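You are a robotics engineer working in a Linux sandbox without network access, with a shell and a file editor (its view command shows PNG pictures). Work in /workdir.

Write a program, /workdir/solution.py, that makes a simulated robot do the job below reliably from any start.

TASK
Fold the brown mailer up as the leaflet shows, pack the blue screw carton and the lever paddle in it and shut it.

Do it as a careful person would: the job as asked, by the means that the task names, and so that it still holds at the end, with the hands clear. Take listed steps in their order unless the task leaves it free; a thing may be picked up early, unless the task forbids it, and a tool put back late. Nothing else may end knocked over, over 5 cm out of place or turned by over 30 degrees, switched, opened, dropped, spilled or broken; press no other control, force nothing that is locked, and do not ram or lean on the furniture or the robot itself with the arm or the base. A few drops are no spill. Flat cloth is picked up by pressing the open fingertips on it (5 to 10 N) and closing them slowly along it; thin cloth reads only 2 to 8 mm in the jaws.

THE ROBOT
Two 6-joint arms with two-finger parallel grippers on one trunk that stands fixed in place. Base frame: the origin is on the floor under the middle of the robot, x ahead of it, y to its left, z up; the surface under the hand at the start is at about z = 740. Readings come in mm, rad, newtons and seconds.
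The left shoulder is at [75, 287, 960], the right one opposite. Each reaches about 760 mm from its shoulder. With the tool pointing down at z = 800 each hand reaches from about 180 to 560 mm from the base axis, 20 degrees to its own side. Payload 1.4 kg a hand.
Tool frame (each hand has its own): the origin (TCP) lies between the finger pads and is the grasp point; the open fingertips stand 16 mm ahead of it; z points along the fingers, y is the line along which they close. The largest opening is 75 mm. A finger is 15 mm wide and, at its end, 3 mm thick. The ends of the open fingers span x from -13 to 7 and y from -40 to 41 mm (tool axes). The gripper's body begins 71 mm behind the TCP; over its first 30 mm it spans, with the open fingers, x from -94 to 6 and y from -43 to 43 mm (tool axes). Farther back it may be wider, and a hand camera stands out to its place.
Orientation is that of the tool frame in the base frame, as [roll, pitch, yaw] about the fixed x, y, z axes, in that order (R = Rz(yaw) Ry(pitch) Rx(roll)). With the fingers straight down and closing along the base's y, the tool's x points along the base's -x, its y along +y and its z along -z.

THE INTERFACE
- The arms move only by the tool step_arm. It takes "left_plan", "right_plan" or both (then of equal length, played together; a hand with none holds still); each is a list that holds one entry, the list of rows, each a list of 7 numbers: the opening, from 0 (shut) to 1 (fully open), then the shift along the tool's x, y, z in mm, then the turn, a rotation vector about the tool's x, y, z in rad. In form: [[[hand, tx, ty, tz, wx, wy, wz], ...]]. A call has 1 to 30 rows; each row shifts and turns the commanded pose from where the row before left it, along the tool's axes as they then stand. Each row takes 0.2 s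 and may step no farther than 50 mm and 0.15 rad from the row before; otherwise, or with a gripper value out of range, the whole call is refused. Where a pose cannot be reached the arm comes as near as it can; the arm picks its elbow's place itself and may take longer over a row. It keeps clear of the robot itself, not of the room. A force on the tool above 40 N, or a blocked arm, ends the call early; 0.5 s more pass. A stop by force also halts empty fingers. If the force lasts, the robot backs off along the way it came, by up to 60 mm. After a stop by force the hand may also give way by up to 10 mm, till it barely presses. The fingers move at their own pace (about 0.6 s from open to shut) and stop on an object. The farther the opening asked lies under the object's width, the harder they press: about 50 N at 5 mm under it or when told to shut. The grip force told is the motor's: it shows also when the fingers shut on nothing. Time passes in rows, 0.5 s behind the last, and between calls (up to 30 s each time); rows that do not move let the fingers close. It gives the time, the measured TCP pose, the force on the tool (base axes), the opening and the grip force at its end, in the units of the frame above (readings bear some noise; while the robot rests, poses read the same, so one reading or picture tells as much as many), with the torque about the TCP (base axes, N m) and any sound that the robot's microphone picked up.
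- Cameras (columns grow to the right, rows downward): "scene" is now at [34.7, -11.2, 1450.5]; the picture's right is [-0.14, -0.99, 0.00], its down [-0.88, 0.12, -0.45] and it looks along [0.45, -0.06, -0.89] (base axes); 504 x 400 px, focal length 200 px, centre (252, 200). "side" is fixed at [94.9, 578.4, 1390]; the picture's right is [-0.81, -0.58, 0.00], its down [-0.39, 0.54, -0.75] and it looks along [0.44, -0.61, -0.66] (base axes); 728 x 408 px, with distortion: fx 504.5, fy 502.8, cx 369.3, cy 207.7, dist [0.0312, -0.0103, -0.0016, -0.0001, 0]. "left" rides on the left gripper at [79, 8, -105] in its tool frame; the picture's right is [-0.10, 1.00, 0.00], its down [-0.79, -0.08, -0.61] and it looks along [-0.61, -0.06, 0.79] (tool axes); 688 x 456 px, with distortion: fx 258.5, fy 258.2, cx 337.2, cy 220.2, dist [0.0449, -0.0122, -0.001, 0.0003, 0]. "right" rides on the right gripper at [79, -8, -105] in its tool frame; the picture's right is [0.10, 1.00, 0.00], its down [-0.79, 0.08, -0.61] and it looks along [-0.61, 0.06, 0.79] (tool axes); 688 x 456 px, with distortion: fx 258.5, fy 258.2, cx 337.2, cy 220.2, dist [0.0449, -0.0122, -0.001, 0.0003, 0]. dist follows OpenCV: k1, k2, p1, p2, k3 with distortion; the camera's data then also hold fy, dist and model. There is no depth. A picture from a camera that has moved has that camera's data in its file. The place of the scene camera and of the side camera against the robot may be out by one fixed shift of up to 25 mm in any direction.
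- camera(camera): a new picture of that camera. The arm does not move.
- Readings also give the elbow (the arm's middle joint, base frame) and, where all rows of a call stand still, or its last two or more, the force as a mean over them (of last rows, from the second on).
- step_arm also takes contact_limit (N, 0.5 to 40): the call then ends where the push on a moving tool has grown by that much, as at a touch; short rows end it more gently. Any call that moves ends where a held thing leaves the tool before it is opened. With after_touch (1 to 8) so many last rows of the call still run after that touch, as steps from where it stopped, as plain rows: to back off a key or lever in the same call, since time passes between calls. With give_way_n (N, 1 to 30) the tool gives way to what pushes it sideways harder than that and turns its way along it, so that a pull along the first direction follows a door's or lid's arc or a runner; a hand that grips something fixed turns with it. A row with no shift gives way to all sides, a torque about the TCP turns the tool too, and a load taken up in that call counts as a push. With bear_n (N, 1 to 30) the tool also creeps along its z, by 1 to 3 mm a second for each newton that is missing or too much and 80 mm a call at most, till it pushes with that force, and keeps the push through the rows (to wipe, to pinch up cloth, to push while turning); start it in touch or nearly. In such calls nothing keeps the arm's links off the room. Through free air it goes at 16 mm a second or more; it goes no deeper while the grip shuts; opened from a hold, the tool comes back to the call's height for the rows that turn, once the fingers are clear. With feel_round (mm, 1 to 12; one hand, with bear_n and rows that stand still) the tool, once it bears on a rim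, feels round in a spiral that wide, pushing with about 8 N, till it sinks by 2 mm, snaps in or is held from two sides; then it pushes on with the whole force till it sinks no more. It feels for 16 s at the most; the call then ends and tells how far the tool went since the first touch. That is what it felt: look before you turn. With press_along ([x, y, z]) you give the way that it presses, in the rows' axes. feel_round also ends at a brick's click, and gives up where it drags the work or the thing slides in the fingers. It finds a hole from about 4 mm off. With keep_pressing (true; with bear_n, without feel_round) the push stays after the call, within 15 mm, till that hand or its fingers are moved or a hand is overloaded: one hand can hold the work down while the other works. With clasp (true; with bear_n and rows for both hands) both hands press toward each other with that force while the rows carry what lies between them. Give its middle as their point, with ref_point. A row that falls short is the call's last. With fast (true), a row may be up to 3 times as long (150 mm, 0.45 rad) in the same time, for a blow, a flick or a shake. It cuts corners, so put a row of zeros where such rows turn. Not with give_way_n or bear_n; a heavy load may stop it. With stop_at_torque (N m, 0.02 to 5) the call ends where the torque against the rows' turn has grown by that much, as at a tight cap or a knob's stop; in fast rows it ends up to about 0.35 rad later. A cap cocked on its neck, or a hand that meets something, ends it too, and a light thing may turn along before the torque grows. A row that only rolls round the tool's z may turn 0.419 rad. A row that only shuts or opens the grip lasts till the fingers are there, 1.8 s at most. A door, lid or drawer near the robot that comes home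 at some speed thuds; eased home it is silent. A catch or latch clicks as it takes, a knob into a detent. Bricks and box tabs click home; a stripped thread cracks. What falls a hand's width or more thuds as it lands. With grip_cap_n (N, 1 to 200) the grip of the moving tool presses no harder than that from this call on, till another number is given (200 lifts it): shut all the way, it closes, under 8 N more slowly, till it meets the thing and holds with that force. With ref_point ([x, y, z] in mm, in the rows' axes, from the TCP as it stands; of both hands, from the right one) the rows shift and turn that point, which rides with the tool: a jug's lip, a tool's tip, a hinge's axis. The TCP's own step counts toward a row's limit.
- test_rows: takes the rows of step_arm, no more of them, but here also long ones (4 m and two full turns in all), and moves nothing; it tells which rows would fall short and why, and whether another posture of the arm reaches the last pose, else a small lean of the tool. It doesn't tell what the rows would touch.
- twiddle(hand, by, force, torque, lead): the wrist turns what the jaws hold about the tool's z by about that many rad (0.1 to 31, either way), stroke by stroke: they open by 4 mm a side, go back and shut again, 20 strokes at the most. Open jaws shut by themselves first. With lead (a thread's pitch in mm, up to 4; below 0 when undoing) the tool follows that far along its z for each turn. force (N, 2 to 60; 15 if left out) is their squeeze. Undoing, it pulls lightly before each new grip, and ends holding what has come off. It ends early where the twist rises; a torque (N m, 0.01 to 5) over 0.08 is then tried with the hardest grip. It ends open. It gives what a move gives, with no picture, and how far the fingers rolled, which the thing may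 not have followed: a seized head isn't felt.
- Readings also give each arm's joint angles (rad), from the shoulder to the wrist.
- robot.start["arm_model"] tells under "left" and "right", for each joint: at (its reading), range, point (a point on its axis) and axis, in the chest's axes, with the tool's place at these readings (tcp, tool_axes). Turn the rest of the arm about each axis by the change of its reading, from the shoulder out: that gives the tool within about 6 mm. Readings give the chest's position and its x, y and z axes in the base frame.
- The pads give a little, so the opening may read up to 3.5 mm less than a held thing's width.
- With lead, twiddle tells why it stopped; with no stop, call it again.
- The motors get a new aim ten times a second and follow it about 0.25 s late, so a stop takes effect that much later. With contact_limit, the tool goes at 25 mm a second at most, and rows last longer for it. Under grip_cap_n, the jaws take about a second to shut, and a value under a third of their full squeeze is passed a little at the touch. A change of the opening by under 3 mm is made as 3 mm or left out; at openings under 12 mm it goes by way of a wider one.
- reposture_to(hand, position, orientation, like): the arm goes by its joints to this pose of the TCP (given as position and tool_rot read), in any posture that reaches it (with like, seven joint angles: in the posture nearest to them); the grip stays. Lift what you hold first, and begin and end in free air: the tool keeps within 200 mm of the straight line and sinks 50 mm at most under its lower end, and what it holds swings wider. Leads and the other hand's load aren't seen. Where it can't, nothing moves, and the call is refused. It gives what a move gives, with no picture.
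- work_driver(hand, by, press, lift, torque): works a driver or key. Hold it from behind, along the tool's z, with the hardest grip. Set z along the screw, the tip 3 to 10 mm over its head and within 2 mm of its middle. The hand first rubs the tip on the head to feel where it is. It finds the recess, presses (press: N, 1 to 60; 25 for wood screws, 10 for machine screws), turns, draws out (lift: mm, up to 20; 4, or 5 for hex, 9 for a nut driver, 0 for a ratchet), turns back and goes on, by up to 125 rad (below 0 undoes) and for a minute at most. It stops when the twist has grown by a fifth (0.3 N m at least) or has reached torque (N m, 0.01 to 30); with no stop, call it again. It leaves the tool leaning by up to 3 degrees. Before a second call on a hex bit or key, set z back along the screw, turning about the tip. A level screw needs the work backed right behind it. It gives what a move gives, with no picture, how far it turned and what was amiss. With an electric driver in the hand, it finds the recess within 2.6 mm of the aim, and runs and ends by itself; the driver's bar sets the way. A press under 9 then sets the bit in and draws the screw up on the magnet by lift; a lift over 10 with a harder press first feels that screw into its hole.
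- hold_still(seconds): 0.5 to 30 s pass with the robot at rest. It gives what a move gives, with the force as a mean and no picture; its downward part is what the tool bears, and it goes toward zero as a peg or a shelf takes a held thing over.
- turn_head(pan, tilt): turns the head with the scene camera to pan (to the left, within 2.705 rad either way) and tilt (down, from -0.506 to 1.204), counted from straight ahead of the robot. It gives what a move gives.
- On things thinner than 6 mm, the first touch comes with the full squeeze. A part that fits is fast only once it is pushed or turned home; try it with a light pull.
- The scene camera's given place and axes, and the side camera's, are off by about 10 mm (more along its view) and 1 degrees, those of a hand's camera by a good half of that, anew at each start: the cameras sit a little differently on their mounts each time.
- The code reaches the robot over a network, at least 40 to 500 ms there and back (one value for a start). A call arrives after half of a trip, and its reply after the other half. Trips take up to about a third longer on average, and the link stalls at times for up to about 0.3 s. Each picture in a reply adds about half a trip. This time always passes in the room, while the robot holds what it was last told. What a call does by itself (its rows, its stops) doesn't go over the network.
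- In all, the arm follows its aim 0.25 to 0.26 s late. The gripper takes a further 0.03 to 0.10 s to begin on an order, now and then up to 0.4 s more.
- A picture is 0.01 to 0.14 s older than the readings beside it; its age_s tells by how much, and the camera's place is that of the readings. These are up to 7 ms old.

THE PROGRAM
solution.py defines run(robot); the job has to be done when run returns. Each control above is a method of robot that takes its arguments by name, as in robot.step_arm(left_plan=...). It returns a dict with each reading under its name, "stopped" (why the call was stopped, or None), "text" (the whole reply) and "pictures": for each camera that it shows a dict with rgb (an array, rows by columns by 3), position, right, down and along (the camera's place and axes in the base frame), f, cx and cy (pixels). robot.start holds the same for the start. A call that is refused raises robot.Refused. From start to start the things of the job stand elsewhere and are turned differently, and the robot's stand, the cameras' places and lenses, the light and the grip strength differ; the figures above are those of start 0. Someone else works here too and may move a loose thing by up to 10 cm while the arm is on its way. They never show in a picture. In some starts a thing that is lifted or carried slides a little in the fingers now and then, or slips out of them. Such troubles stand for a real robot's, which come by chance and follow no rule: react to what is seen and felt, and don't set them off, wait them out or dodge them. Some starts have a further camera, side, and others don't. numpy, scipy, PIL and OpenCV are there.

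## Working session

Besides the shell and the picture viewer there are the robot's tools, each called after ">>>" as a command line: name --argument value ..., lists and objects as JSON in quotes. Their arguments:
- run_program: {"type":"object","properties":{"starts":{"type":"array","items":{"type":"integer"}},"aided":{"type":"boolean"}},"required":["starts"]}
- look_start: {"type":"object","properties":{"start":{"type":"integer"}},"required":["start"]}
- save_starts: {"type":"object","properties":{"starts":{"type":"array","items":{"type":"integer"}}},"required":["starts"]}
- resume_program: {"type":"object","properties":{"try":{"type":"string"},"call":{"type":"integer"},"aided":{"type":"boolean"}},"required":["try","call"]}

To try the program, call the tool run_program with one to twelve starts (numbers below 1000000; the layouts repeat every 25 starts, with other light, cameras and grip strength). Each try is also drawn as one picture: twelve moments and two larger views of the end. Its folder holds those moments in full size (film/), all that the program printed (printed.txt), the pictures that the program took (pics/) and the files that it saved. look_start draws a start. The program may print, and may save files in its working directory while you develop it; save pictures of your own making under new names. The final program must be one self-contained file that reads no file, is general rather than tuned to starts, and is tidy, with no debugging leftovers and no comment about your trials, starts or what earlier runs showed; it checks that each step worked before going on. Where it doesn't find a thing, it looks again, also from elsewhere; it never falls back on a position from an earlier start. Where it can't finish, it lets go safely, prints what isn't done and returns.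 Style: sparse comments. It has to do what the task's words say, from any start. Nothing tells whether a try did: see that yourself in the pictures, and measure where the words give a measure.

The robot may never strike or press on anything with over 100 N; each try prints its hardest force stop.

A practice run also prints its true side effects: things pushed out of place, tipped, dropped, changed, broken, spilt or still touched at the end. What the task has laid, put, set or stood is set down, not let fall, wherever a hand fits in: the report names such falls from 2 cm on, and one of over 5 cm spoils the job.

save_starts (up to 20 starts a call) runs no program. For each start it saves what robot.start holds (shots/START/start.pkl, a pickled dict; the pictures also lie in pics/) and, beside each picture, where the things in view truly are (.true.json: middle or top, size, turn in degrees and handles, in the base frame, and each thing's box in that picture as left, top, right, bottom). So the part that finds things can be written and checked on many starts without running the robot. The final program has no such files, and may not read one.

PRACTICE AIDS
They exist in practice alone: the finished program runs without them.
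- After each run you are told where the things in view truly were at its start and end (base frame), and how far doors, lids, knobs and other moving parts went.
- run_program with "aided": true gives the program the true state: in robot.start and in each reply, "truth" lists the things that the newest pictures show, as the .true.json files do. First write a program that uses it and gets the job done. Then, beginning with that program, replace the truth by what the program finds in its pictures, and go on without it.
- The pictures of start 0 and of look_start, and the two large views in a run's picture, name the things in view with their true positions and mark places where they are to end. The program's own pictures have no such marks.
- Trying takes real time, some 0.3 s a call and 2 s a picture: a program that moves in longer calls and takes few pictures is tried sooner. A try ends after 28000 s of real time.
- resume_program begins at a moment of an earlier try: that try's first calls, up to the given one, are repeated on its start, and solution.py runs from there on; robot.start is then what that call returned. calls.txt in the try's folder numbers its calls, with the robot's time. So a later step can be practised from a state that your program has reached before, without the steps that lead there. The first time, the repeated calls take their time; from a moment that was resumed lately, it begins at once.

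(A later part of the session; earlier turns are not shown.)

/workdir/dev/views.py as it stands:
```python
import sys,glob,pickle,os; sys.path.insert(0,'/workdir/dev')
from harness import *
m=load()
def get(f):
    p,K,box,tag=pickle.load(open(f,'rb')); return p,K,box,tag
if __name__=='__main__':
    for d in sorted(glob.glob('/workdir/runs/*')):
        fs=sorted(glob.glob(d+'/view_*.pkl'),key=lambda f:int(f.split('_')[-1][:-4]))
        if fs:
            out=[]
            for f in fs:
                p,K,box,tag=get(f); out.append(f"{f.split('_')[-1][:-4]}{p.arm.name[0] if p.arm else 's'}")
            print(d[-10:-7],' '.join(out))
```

```bash
cd /workdir; cat solution.py; cat dev/coll.py dev/an13.py dev/an12.py
```

```text
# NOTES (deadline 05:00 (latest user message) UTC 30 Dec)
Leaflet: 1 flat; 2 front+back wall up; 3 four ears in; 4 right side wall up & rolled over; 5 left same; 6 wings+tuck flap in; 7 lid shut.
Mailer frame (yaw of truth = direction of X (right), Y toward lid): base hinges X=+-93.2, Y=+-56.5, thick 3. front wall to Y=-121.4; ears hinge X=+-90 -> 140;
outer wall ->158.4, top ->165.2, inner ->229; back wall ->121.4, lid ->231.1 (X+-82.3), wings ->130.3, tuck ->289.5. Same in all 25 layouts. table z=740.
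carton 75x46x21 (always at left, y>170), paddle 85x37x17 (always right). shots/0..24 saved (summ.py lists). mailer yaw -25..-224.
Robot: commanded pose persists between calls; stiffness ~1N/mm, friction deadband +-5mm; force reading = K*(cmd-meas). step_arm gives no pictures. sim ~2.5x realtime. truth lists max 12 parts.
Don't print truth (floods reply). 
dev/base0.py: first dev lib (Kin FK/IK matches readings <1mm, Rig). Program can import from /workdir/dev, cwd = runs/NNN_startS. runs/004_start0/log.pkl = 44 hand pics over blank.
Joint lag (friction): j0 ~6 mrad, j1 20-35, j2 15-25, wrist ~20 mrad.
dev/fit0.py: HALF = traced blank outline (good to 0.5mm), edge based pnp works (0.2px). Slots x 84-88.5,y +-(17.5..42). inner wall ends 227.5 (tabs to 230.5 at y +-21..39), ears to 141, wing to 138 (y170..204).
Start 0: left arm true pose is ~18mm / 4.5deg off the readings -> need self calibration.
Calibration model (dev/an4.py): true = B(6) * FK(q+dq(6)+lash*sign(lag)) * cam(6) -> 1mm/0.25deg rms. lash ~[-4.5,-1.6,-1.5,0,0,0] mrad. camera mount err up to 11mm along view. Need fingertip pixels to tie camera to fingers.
Each run_program start costs ~1.5k tokens of output. Machine may restart: keep work in files.
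'X hand out of reach' in reply ends the call early for both hands -> cmd tracking lost (resync with reposture_to). Lag start1: j0 +-6, j1 +20/-28, j2 +12/-19, j3 +-20, j4 +-20, j5 +-13 mrad (noise 3-4).
kp probably [80,80,80,10,10,10] (very soft wrist: ~0.17 N/mm radial with tool down). No matplotlib.
Finger (tool frame): camera-side edge straight x=+7 from z=16 to -55; tip x -4..7; other edge 45deg to (-48,-27) then to (-92,-42). thickness 3 at tip, ~10 at 25mm back, ~26 at z=-45. roll axis at x=-44, wrist cylinder r~25 z -85..-200; camera cube 20mm at (79,8,-105) on a rod.
import sys; sys.path.insert(0,'/workdir/dev')
from harness import *
m=load(); globals().update({k:v for k,v in m.__dict__.items() if k[0]!='_'})
@guard
def run(robot):
    j=begin(robot,m,('067_start8','held')); L,R=j.left,j.right
    L.grasp=inv(j.lid())@L.tip()
    j.fold_tuck(R); j.move({R:R.eased(j.slant([170,20,200],80,45,90))})
    j.swing_lid([L],-4); j.bear(L,14); cheat(j)
    j.fold_wing(R); j.bear(R,14); cheat(j)
    mark(j,'right')
    j.leave_flap(L,j.wing_fork(L,-28,-20)); cheat(j)
    j.fold_wing(L); cheat(j)
    mark(j,'left')
    j.leave_flap(R,j.wing_fork(R,-18,-17),30); cheat(j)
    j.swing_lid([L],43,6); cheat(j)
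    mark(j,'trapped')
    j.shut_lid(R,L); j.park(R); state(j,'end')
"""dev only: rough sphere model of the arms"""
import numpy as np
S=np.array([[3,1.5,1.5,11,5,1],[3,-4,3,-4,8,1],[3,-8,5,-22,12,1],[3,-28,5,-25,9,1],[3,-5,12,-50,13,1],[3,-45,10,-48,15,1],[3,-80,12,-52,14,1],
 [3,-10,26,-85,17,0],[3,-78,26,-85,17,0],[3,-44,22,-85,20,0],[3,-44,0,-115,28,0],[3,-44,0,-145,28,0],[3,84,0,-112,15,0],[3,45,0,-114,8,0],[3,15,0,-114,8,0],
 [2,5,0,-1,34,0],[1,70,3,9,31,0],[1,67,0,-31,31,0],[0,1,19,6,34,0],[0,0,10,-61,24,0],[0,0,0,-131,24,0],[0,0,16,-235,42,0]],float)
LK=S[:,0].astype(int)
def unit(v): return v/np.linalg.norm(v)
def frames(a,q):
    T,ax,pt=a.chain(q); c=T[:3,:3]@[-44,0,-166]+T[:3,3]; x=ax[4]*np.sign(ax[4]@(pt[4]-c))
    def F(o,z,x):
        z=unit(z); x=unit(x-z*(x@z)); M=np.eye(4); M[:3,:3]=np.array([x,np.cross(z,x),z]).T; M[:3,3]=o; return M
    u=np.cross(x,ax[3])
    return np.array([F(pt[3],pt[3]-pt[2],np.cross(ax[3],pt[3]-pt[2])),F(c,u*np.sign(u@(c-pt[3])),x),F(c,T[:3,2],x),T])
def balls(a,q,g):
    F=frames(a,q)[LK]; out=[]
    for s in (1,-1):
        p=S[:,1:4]*[1,s,1]+s*g*37.5*S[:,5:6]*[0,1,0]; out.append(np.einsum('sij,sj->si',F[:,:3,:3],p)+F[:,:3,3])
    return np.concatenate(out),np.r_[S[:,4],S[:,4]]
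def clear(L,qL,gL,R,qR,gR):
    (a,r),(b,_)=balls(L,qL,gL),balls(R,qR,gR)
    p=np.r_[a,b]; d=np.stack([p[:,0]-170,np.abs(p[:,2]-850)-35],-1)
    return (np.linalg.norm(a[:,None]-b[None],axis=-1)-r[:,None]-r).min(),(np.linalg.norm(np.maximum(d,0),axis=-1)-np.r_[r,r]).min()
_P={}
def panel_points(m):
    import cv2
    if not _P:
        for n,(_,_,_,poly) in m.PANELS.items():
            poly=np.array(poly,float); pts=[a+(b-a)*t for a,b in zip(poly,np.roll(poly,-1,0)) for t in np.linspace(0,1,2+int(np.linalg.norm(b-a)/5))]
            lo,hi=poly.min(0),poly.max(0)
            pts+=[(x,y) for x in np.arange(lo[0],hi[0],8) for y in np.arange(lo[1],hi[1],8) if cv2.pointPolygonTest(poly.astype(np.float32),(float(x),float(y)),False)>0]
            _P[n]=np.c_[np.array(pts),np.full(len(pts),1.5)]
    return _P
def to_box(m,arm,q,g,box,angles,rmin=11,skip=()):
    """least clearance of the hand's bigger spheres to the panels: (mm, panel, sphere index)"""
    b,r=balls(arm,q,g); b=m.apply(arm.footing(arm.cal),b); idx=np.nonzero(r>=rmin)[0]; best=(1e9,)
    for n,T in m.folded(angles).items():
        if n in skip or n[0] in skip: continue
        d=np.linalg.norm(m.apply(box@T,panel_points(m)[n])[:,None]-b[idx],axis=-1).min(0)-r[idx]-1.5
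        if d.min()<best[0]: best=(round(float(d.min())),n,int(idx[d.argmin()]%len(S)))
    return best
def to_table(arm,q,g):
    b,r=balls(arm,q,g); return round(float((b[:,2]-r)[r>=8].min()-740))
import sys; sys.path.insert(0,'/workdir/dev')
from views import *
import json,cv2
globals().update({k:v for k,v in m.__dict__.items() if k[0]!='_' and k not in('load',)})
def truth(k):
    T={}
    for f in glob.glob(f'/workdir/shots/{k}/pics/*.true.json'):
        d=json.load(open(f)); d=d if isinstance(d,list) else d.get('things',d)
        for t in d: T[t['name']]=t
    return T
if __name__=='__main__':
  ims={'lever paddle':[],'blue screw carton':[]}
  for k in range(25):
    T=truth(k); S=pickle.load(open(f'/workdir/shots/{k}/start.pkl','rb'))
    for name in ims:
        t=T[name]; B=flat(*t['centre'][:2],t['yaw'])
        for c in ('left','right'):
            p=Picture(S['pictures'][c]); uv=p.project(np.array(t['centre']))
            if 40<uv[0]<650 and 30<uv[1]<200:
                X,Y=np.meshgrid(np.arange(-75,75,.5),np.arange(60,-60,-.5)); P=apply(B,np.stack([X,Y,0*X+10],-1))
                im=np.nan_to_num(p.sample(p.rgb.astype(np.float32),p.project(P))); im=(255*(im.clip(0,255)/255)**.7).astype(np.uint8)
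                e=apply(inv(B),p.place[:3,3]); cv2.putText(im,f'{k} {np.round(e)}',(3,14),0,.45,(255,255,0),1)
                ims[name].append((np.hypot(*e[:2]),im))
  A=[[im for _,im in sorted(v,key=lambda a:a[0])][:10] for v in ims.values()]; print([len(a) for a in A])
  A=[a+[a[0]*0]*(10-len(a)) for a in A]; A=A[0]+A[1]
  cv2.imwrite('/workdir/v/s.jpg',np.vstack([np.hstack(A[i:i+5]) for i in range(0,20,5)])[:,:,::-1],[1,90])
import sys; sys.path.insert(0,'/workdir/dev')
from views import *
import time
globals().update({k:v for k,v in m.__dict__.items() if k[0]!='_' and k not in('load',)})
j,n=pickle.load(open('/workdir/runs/009_start8/ck_cal.pkl','rb'))
B,mis=calibrate(j.arms,j.views,j.tips,j.blanks); print(mis,np.sqrt((mis**2).mean()),B[0][:2,3]); c0=[a.cal for a in j.arms]
V=[]
for p,place,info,i in j.views:
    f=fit_mailer([p],j.box,{}, {},0,[15],(40,25,15,8,4,3,3)); V.append((p,inv(j.box)@f.cameras[0],np.linalg.inv(f.covariance[3:,3:]),0))
B,mis=calibrate(j.arms,V,j.tips,j.blanks); print(mis,np.sqrt((mis**2).mean()),B[0][:2,3])
for a,c in zip(j.arms,c0): print(c,a.cal,sep='\n')
f=fit_mailer([j.scene],j.box,{}, {},0,[10],(40,25,15,8,4,3,3)); SC=f.cameras[0]
KEY={'front':'front wall','back':'back wall','lid':'lid','tuck':'tuck flap'}
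for s,w in ((1,'right'),(-1,'left')):
    KEY.update({('front ear',s):w+' front ear',('back ear',s):w+' back ear',('wing',s):w+' lid wing',('outer',s):w+' outer wall',('rim',s):w+' wall top',('inner',s):w+' inner wall'})
def truth(K):
    b=K['brown mailer']; return flat(b['centre'][0]-14.8,b['centre'][1]-2.4,b['yaw']-0.3),{k:K.get('brown mailer '+v,{}).get('now',0) for k,v in KEY.items()}
rng=np.random.default_rng(0); ims=[]
for a in '038:102 040:123 041:147 041:161 054:192 054:224 055:239 057:256 063:291 065:300 065:337 067:385 076:405 076:439 076:459'.split():
    r,n=a.split(':'); p,K,box,tag=get(glob.glob(f'/workdir/runs/{r}_*/view_{n}.pkl')[0]); p.place=SC; p.cache=None
    B,A=truth(K); loose={'back':10,'front':10,'lid':15,'tuck':15}
    if A[('outer',1)]>80: loose={'lid':15,'tuck':15}
    if A['lid']>80: loose={'lid':5}
    G=B@pose([*rng.normal(0,6,2),0],about(UP,rng.normal(0,3))); A0={**A,**{k:A[k]+rng.normal(0,s*.7) for k,s in loose.items()}}
    t=time.time(); G,A0=scan_mailer([p],G,A0,loose,8); t1=time.time(); f=fit_mailer([p],G,A0,loose,8,[0]); D=inv(B)@f.box
    print(a,D[:2,3],round(yaw_of(D),1),{k:(round(f.angles[k]-A[k])) for k in loose},'sd',np.sqrt(np.diag(f.covariance))[:3+len(loose)],round(f.share,2),round(t1-t,2),round(time.time()-t1,2))
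    im=cv2.resize(p.rgb[90:270,130:380],None,fx=2.4,fy=2.4,interpolation=cv2.INTER_CUBIC)
    P,o,_=silhouette(placed(f.box,f.angles),SC[:3,3]); off,_=find_edges(p,SC,P,o,4)
    for uv,d in zip((p.project(P)-[130,90]+.5)*2.4-.5,off): cv2.circle(im,tuple(np.round(uv).astype(int)),1,(0,255,0) if np.isfinite(d) else (255,0,0),-1)
    ims.append(im)
ims=ims[1:2]+ims[3:4]+ims[7:8]+ims[10:11]+ims[12:13]+ims[14:]
cv2.imwrite('/workdir/v/s.jpg',np.vstack([np.hstack(ims[i:i+3]) for i in range(0,len(ims),3)])[:,:,::-1],[1,90])
```

```bash
cd /workdir; sed -n 300,312p dev/p5_job.py; ls runs | tail -5; ls runs/076* | head -40; cat runs/076*/log.txt | cut -c1-200 | head -80; nproc; free -g
```

```text
SAG = {1: 14, -1: 5}

# For each stroke: how many stations to go back by, then stations of the fingertip's height, angle and radius
# with the azimuth, lean and heading of the fingers.
EAR_PATHS = {
    1: [(0, [(22, -66, 64, 95, 44, -10), (24, -46, 36, 95, 44, -10), (26, -12, 28, 95, 46, -12), (28, 32, 25, 88, 50, -18), (28, 76, 26, 78, 53, -24)]),
        (4, [(28, 6, 56, 88, 50, 88), (28, 22, 33, 88, 50, 88), (28, 60, 26, 85, 50, 85), (26, 90, 26, 75, 50, 80), (22, 118, 26, 60, 50, 75),
             (18, 140, 27, 50, 48, 75), (15, 158, 29, 42, 46, 68)])],
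    -1: [(4, [(14, -75, 48, 48, 36, 60), (14, -45, 35, 48, 36, 60), (16, -12, 29, 50, 40, 60), (18, 32, 26, 60, 45, 60), (18, 76, 26, 75, 44, 60),
              (15, 118, 28, 92, 36, 60), (12, 156, 30, 120, 27, 60)])],
}

# The inner fingertip's way round a side wall's crease: u, z, lean, jaw width, pitch, along, push along u and z.
072_start8
073_start8
074_start8
075_start8
076_start8
calls.txt
ck_end.pkl
ck_left.pkl
ck_right.pkl
ck_trapped.pkl
film
film.png
log.txt
pics
printed.txt
sheet0.jpg
solution.py
view_405.pkl
view_421.pkl
view_424.pkl
view_434.pkl
view_437.pkl
view_439.pkl
view_459.pkl
#394 arc 32 46 1.0 | box [393.0, 5.0, 741.0] -87.0 0 | back=91 front=90 Linner=97 Louter=90 Lwall top=83 lid=25 Rinner=98 Router=90 Rwall top=81 tuck flap=35
     tip [39.4  3.4 -3.5] goal [41.8  0.  -5.9] rot err [-0.1  1.3 -1.1] F [-4.7 -1.6  8.4] open 56.2 grip 0.1
#395 arc 64 43 1.0 | box [393.0, 5.0, 741.0] -87.0 0 | back=91 front=90 Linner=97 Louter=90 Lwall top=83 lid=26 Rinner=98 Router=90 Rwall top=81 tuck flap=65
     tip [19.   2.6 11.1] goal [18.5  0.   9. ] rot err [-0.4  0.7 -0.6] F [-8.5 -2.3  3.9] open 56.1 grip 0.1
#396 arc 100 41 1.0 | box [393.0, 5.0, 741.0] -87.0 0 | back=91 front=90 Linner=97 Louter=90 Lwall top=83 lid=26 Rinner=98 Router=90 Rwall top=81 tuck flap=100
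     tip [-7.3  1.7 12.5] goal [-5.2  0.   9.4] rot err [ 0.2  1.  -0.7] F [-3.9  7.  -8.9] open 56.3 grip 0.0
#397 arc 121 39 1.0 | box [394.0, 4.0, 742.0] -87.0 0 | back=91 front=90 Linner=97 Louter=90 Lwall top=83 lid=26 Rinner=98 Router=90 Rwall top=81 tuck flap=119
     tip [-20.    0.2   5.7] goal [-17.    0.    3.9] rot err [-0.   0.5  0.2] F [-5.4  3.9 -8.1] open 56.4 grip 1.2
#399 left | box [394.0, 4.0, 741.0] -87.0 0 | back=91 front=90 Linner=97 Louter=90 Lwall top=83 lid=26 Rinner=98 Router=90 Rwall top=81 tuck flap=66
     tip [52.3  0.4  3.2] goal [50.   0.2  5.7] rot err [-0.9  0.  -0.6] F [ 8.1 -1.9  2.4] open 56.3 grip 0.0
#401 swung | box [393.0, 5.0, 742.0] -88.0 0 | back=90 front=90 Linner=97 Louter=90 Lwall top=83 lid=-4 Rinner=98 Router=90 Rwall top=81 tuck flap=66
     tip [-70.5  58.5 102.8] goal [-70.5  57.4 104.8] rot err [-1.  -0.1  0. ] F [-0.6  1.4 -7.5] open 2.5 grip 28.4
#405 truth | box [393.0, 5.0, 742.0] -88.0 0 | back=90 front=90 Linner=97 Louter=90 Lwall top=83 lid=-4 Rinner=98 Router=90 Rwall top=81 tuck flap=66
     believed box was off by [-0. -1.] -0.0
#411 arc 11 50 1.0 | box [390.0, 7.0, 742.0] -89.0 0 | back=90 front=90 Linner=97 Louter=90 Lwall top=83 lid=-4 Rinner=98 Rwing=12 Router=90 Rwall top=81 tuck flap=66
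     tip [ 49.1  -2.5 -18.2] goal [ 50.3   0.  -21.2] rot err [-0.4  0.1  0.1] F [ 3.4  8.6 11.6] open 56.2 grip 0.1
#412 arc 41 47 1.0 | box [389.0, 7.0, 742.0] -90.0 0 | back=90 front=90 Linner=97 Lwing=2 Louter=90 Lwall top=83 lid=-4 Rinner=98 Rwing=36 Router=90 Rwall top=81 tuck flap=66
     tip [35.4 -2.6  2.5] goal [32.9  0.   2.2] rot err [ 0.1 -0.2 -0.2] F [-2.6  9.3 14. ] open 56.1 grip 0.0
#413 arc 71 39 1.0 | box [389.0, 7.0, 742.0] -90.0 0 | back=90 front=90 Linner=97 Lwing=2 Louter=90 Lwall top=83 lid=-4 Rinner=98 Rwing=69 Router=90 Rwall top=81 tuck flap=66
     tip [12.6 -0.7  8.5] goal [12.   0.  10.4] rot err [ 0.9  0.2 -0. ] F [ 1.1  0.8 -9.4] open 56.2 grip 0.0
#414 arc 105 37 1.0 | box [390.0, 7.0, 742.0] -89.0 0 | back=90 front=90 Linner=97 Louter=90 Lwall top=83 lid=-4 Rinner=98 Rwing=106 Router=90 Rwall top=81 tuck flap=66
     tip [-9.6 -1.2  8. ] goal [-9.6  0.   8. ] rot err [-0.5 -0.1 -0.3] F [  0.    1.4 -11.9] open 56.2 grip 0.1
#415 arc 122 34 1.0 | box [391.0, 6.0, 742.0] -88.0 0 | back=90 front=90 Linner=97 Louter=90 Lwall top=83 lid=-4 Rinner=98 Rwing=124 Router=90 Rwall top=81 tuck flap=66
     tip [-17.8  -0.1   0.8] goal [-17.    0.    3.9] rot err [1.  0.  0.2] F [ -4.5  -1.1 -10. ] open 56.4 grip 0.5
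#417 wing in | box [391.0, 7.0, 742.0] -89.0 0 | back=90 front=90 Linner=97 Louter=90 Lwall top=83 lid=-5 Rinner=98 Rwing=172 Router=90 Rwall top=81 tuck flap=65
     tip [-19.1  -3.4   4.4] goal [-24.    0.    2.5] rot err [-1.8 -0.8  0.4] F [  0.   -0.3 -11.4] open 4.6 grip 23.5
#421 truth | box [391.0, 7.0, 742.0] -89.0 0 | back=90 front=90 Linner=97 Louter=90 Lwall top=83 lid=-5 Rinner=98 Rwing=172 Router=90 Rwall top=81 tuck flap=65
     believed box was off by [2. 2.] 1.0
== checkpoint right call 421 t 775.0
#423 left | box [391.0, 7.0, 742.0] -89.0 0 | back=90 front=90 Linner=97 Louter=90 Lwall top=83 lid=-5 Rinner=98 Rwing=172 Router=90 Rwall top=81 tuck flap=65
     tip [62.2  2.4 -3.1] goal [59.3  3.6  0.7] rot err [-0.1 -0.   0.2] F [-3.1  1.4  4.1] open 30.2 grip 0.1
#424 truth | box [391.0, 7.0, 742.0] -89.0 0 | back=90 front=90 Linner=97 Louter=90 Lwall top=83 lid=-5 Rinner=98 Rwing=172 Router=90 Rwall top=81 tuck flap=65
     believed box was off by [0. 0.] 0.0
#428 arc 10 51 1.0 | box [391.0, 7.0, 742.0] -89.0 0 | back=90 front=90 Linner=97 Lwing=19 Louter=90 Lwall top=83 lid=-5 Rinner=98 Rwing=172 Router=90 Rwall top=81 tuck flap=65
     tip [ 50.3   2.  -19.2] goal [ 50.3   0.  -21.2] rot err [ 0.1  0.4 -0.1] F [-5.  -6.9 25.3] open 56.2 grip 0.0
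#429 arc 41 48 1.0 | box [391.0, 7.0, 742.0] -89.0 0 | back=90 front=90 Linner=97 Lwing=48 Louter=90 Lwall top=83 lid=-5 Rinner=98 Rwing=172 Router=90 Rwall top=81 tuck flap=65
     tip [35.9  1.7  3.5] goal [33.8 -0.   1.5] rot err [-0.2  0.5 -0.1] F [-14.6  -5.6  27.9] open 56.1 grip 0.0
#430 arc 74 38 1.0 | box [392.0, 7.0, 742.0] -89.0 0 | back=90 front=90 Linner=97 Lwing=80 Louter=90 Lwall top=83 lid=-5 Rinner=98 Rwing=172 Router=90 Rwall top=81 tuck flap=65
     tip [10.3 -0.5  8.3] goal [11.6  0.  10.5] rot err [-0.7  0.5  0.2] F [-9.3  2.7 -1.6] open 56.3 grip 0.0
#431 arc 110 35 1.0 | box [392.0, 8.0, 742.0] -90.0 0 | back=90 front=90 Linner=97 Lwing=113 Louter=90 Lwall top=83 lid=-5 Rinner=98 Rwing=172 Router=90 Rwall top=81 tuck flap=65
     tip [-12.3  -0.5   5. ] goal [-11.6   0.    7.1] rot err [-0.1 -0.  -0.3] F [-3.6  1.2 -6.6] open 56.3 grip 0.0
#433 wing in | box [393.0, 7.0, 742.0] -90.0 0 | back=90 front=90 Linner=97 Lwing=172 Louter=90 Lwall top=83 lid=-6 Rinner=98 Rwing=172 Router=90 Rwall top=81 tuck flap=65
     tip [-18.9   2.   -1.8] goal [-24.    0.    2.5] rot err [ 1.3 -1.2 -0.8] F [-2.5  1.7 -0.5] open 5.4 grip 20.3
#434 truth | box [393.0, 7.0, 742.0] -90.0 0 | back=90 front=90 Linner=97 Lwing=172 Louter=90 Lwall top=83 lid=-6 Rinner=98 Rwing=172 Router=90 Rwall top=81 tuck flap=65
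     believed box was off by [ 0. -2.] 1.0
== checkpoint left call 434 t 794.9
#436 left | box [397.0, 2.0, 741.0] -86.0 0 | back=90 front=90 Linner=97 Lwing=172 Louter=90 Lwall top=83 lid=-5 Rinner=98 Rwing=104 Router=90 Rwall top=81 tuck flap=65
     tip [ 53.5 -11.9   0.8] goal [51.9 -9.5  3.8] rot err [-0.1 -0.1 -0.5] F [ 1.2  1.1 -0.8] open 30.2 grip 0.1
#437 truth | box [397.0, 2.0, 741.0] -86.0 0 | back=90 front=90 Linner=97 Lwing=172 Louter=90 Lwall top=83 lid=-5 Rinner=98 Rwing=104 Router=90 Rwall top=81 tuck flap=65
     believed box was off by [-5.2 -3.7] -4.0
#438 swung | box [397.0, -2.0, 741.0] -83.0 0 | back=91 front=90 Linner=97 Lwing=172 Louter=90 Lwall top=82 lid=44 Rinner=98 Rwing=103 Router=90 Rwall top=81 tuck flap=65
     tip [-63.1  18.4  98.2] goal [-58.3  22.2  99.5] rot err [ 1.   0.  -0.2] F [ 4.8 -4.2 -9.2] open 4.3 grip 23.4
#439 truth | box [397.0, -2.0, 741.0] -83.0 0 | back=91 front=90 Linner=97 Lwing=172 Louter=90 Lwall top=82 lid=44 Rinner=98 Rwing=103 Router=90 Rwall top=81 tuck flap=65
     believed box was off by [-4.   0.5] -3.0
== checkpoint trapped call 439 t 803.8
#444 astride | box [397.0, -2.0, 741.0] -83.0 0 | back=91 front=90 Linner=97 Lwing=172 Louter=90 Lwall top=82 lid=44 Rinner=98 Rwing=103 Router=90 Rwall top=81 tuck flap=65
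     tip [10.5 -3.  14. ] goal [10.4  0.  12.2] rot err [-0.2  0.2  0.3] F [-4.8  3.2 -2. ] open 60.2 grip 0.0
#445 ridge | box [398.0, -3.0, 741.0] -83.0 0 | back=91 front=90 Linner=97 Lwing=172 Louter=90 Lwall top=82 lid=44 Rinner=98 Rwing=103 Router=90 Rwall top=81 tuck flap=90
     tip [-21.9  -1.7  21.1] goal [-20.2   0.   20.1] rot err [ 0.7 -0.3  0.2] F [-5.3 -1.6  3.3] open 60.3 grip 1.1
#446 ridge | box [402.0, -3.0, 742.0] -81.0 0 | back=91 front=90 Linner=97 Lwing=172 Louter=90 Lwall top=82 lid=46 Rinner=98 Rwing=103 Router=90 Rwall top=81 tuck flap=115
     tip [-29.   -3.6  14. ] goal [-32.3   0.   15.1] rot err [-0.1  0.5  1. ] F [  6.7 -10.6  16.1] open 38.3 grip 1.8
#449 left | box [402.0, -2.0, 741.0] -81.0 0 | back=91 front=90 Linner=97 Lwing=103 Louter=90 Lwall top=82 lid=46 Rinner=98 Rwing=103 Router=90 Rwall top=81 tuck flap=114
     tip [56.8 -0.1  8. ] goal [53.5  2.4  3.8] rot err [0.7 0.3 0.3] F [  0.6 -14.3   0. ] open 23.2 grip 0.1
#450 holder gone | box [402.0, -2.0, 741.0] -81.0 0 | back=91 front=90 Linner=97 Lwing=103 Louter=90 Lwall top=82 lid=46 Rinner=98 Rwing=103 Router=90 Rwall top=81 tuck flap=114
     tip [ 33.1 -10.1 115.3] goal [ 33.6  -8.8 115.9] rot err [-0.3  0.3 -0. ] F [ 3.4 -5.6 -1.3] open 38.4 grip 2.4
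#451 entered | box [405.0, -2.0, 741.0] -81.0 0 | back=90 front=90 Linner=97 Lwing=103 Louter=90 Lwall top=82 lid=74 Rinner=98 Rwing=103 Router=90 Rwall top=81 tuck flap=107
     tip [ 30.7 -24.   78.1] goal [ 30.  -21.7  76. ] rot err [-0.2 -0.4  0.3] F [ -0.6   0.6 -12.8] open 38.1 grip 0.5
#452 on finger [ 29. -16.  86.] [31. -9. 90.] | box [400.0, -5.0, 741.0] -83.0 0 | back=91 front=89 Linner=97 Lwing=103 Louter=90 Lwall top=82 lid=76 Rinner=98 Rwing=103 Router=90 Rwall top=81 tuck fl
     tip [ 29.5 -37.9  78.3] goal [ 30.6 -31.2  81.9] rot err [-2.1  0.5  0.2] F [-5.6  6.4 -2.4] open 47.1 grip 0.3
#453 on finger [ 29. -19.  82.] [31. -9. 90.] | box [397.0, -6.0, 741.0] -83.0 0 | back=91 front=89 Linner=97 Lwing=103 Louter=90 Lwall top=82 lid=78 Rinner=98 Rwing=103 Router=90 Rwall top=81 tuck fl
     tip [ 29.5 -53.6  79.6] goal [ 30.5 -44.   86.4] rot err [-1.5  0.1  0.7] F [ 6.8 -8.   3.4] open 70.3 grip 0.4
#454 on finger [ 37. -28.  63.] [ 31. -13.  70.] | box [393.0, -11.0, 741.0] -84.0 0 | back=91 front=89 Linner=97 Lwing=103 Louter=90 Lwall top=82 lid=92 Rinner=98 Rwing=103 Router=90 Rwall top=81 tuc
     tip [ 37.6 -62.6  61.4] goal [ 30.5 -48.   66.3] rot err [-3.1 -2.1  0.6] F [  3.3  -4.9 -13.4] open 70.0 grip 0.0
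#455 press | box [393.0, -11.0, 741.0] -84.0 0 | back=91 front=89 Linner=97 Lwing=103 Louter=90 Lwall top=82 lid=92 Rinner=98 Rwing=103 Router=90 Rwall top=81 tuck flap=88
     tip [ 35.3 -64.4  60.8] goal [ 37.6 -62.6  59.4] rot err [-0.1  0.2  0.3] F [  1.2  -0.6 -15.7] open 70.1 grip 0.2
#456 press | box [393.0, -11.0, 741.0] -84.0 0 | back=91 front=89 Linner=97 Lwing=103 Louter=90 Lwall top=82 lid=92 Rinner=98 Rwing=103 Router=90 Rwall top=81 tuck flap=88
     tip [ 35.3 -67.6  58.6] goal [ 35.3 -64.4  58.8] rot err [-0.6  0.   0.1] F [  1.2  -0.7 -23.1] open 70.2 grip 0.0
#459 end | box [393.0, -11.0, 741.0] -84.0 0 | front=89 Linner=97 Lwing=103 Louter=90 Lwall top=82 lid=92 Rinner=98 Rwing=103 Router=90 Rwall top=81
== checkpoint end call 459 t 852.5
real s 246.3 {'step_arm': array([ 62., 239., 128.]), 'camera': array([7., 7., 0.])}
2
               total        used        free      shared  buff/cache   available
Mem:               3           0           3           0           0           3
Swap:              0           0           0
```

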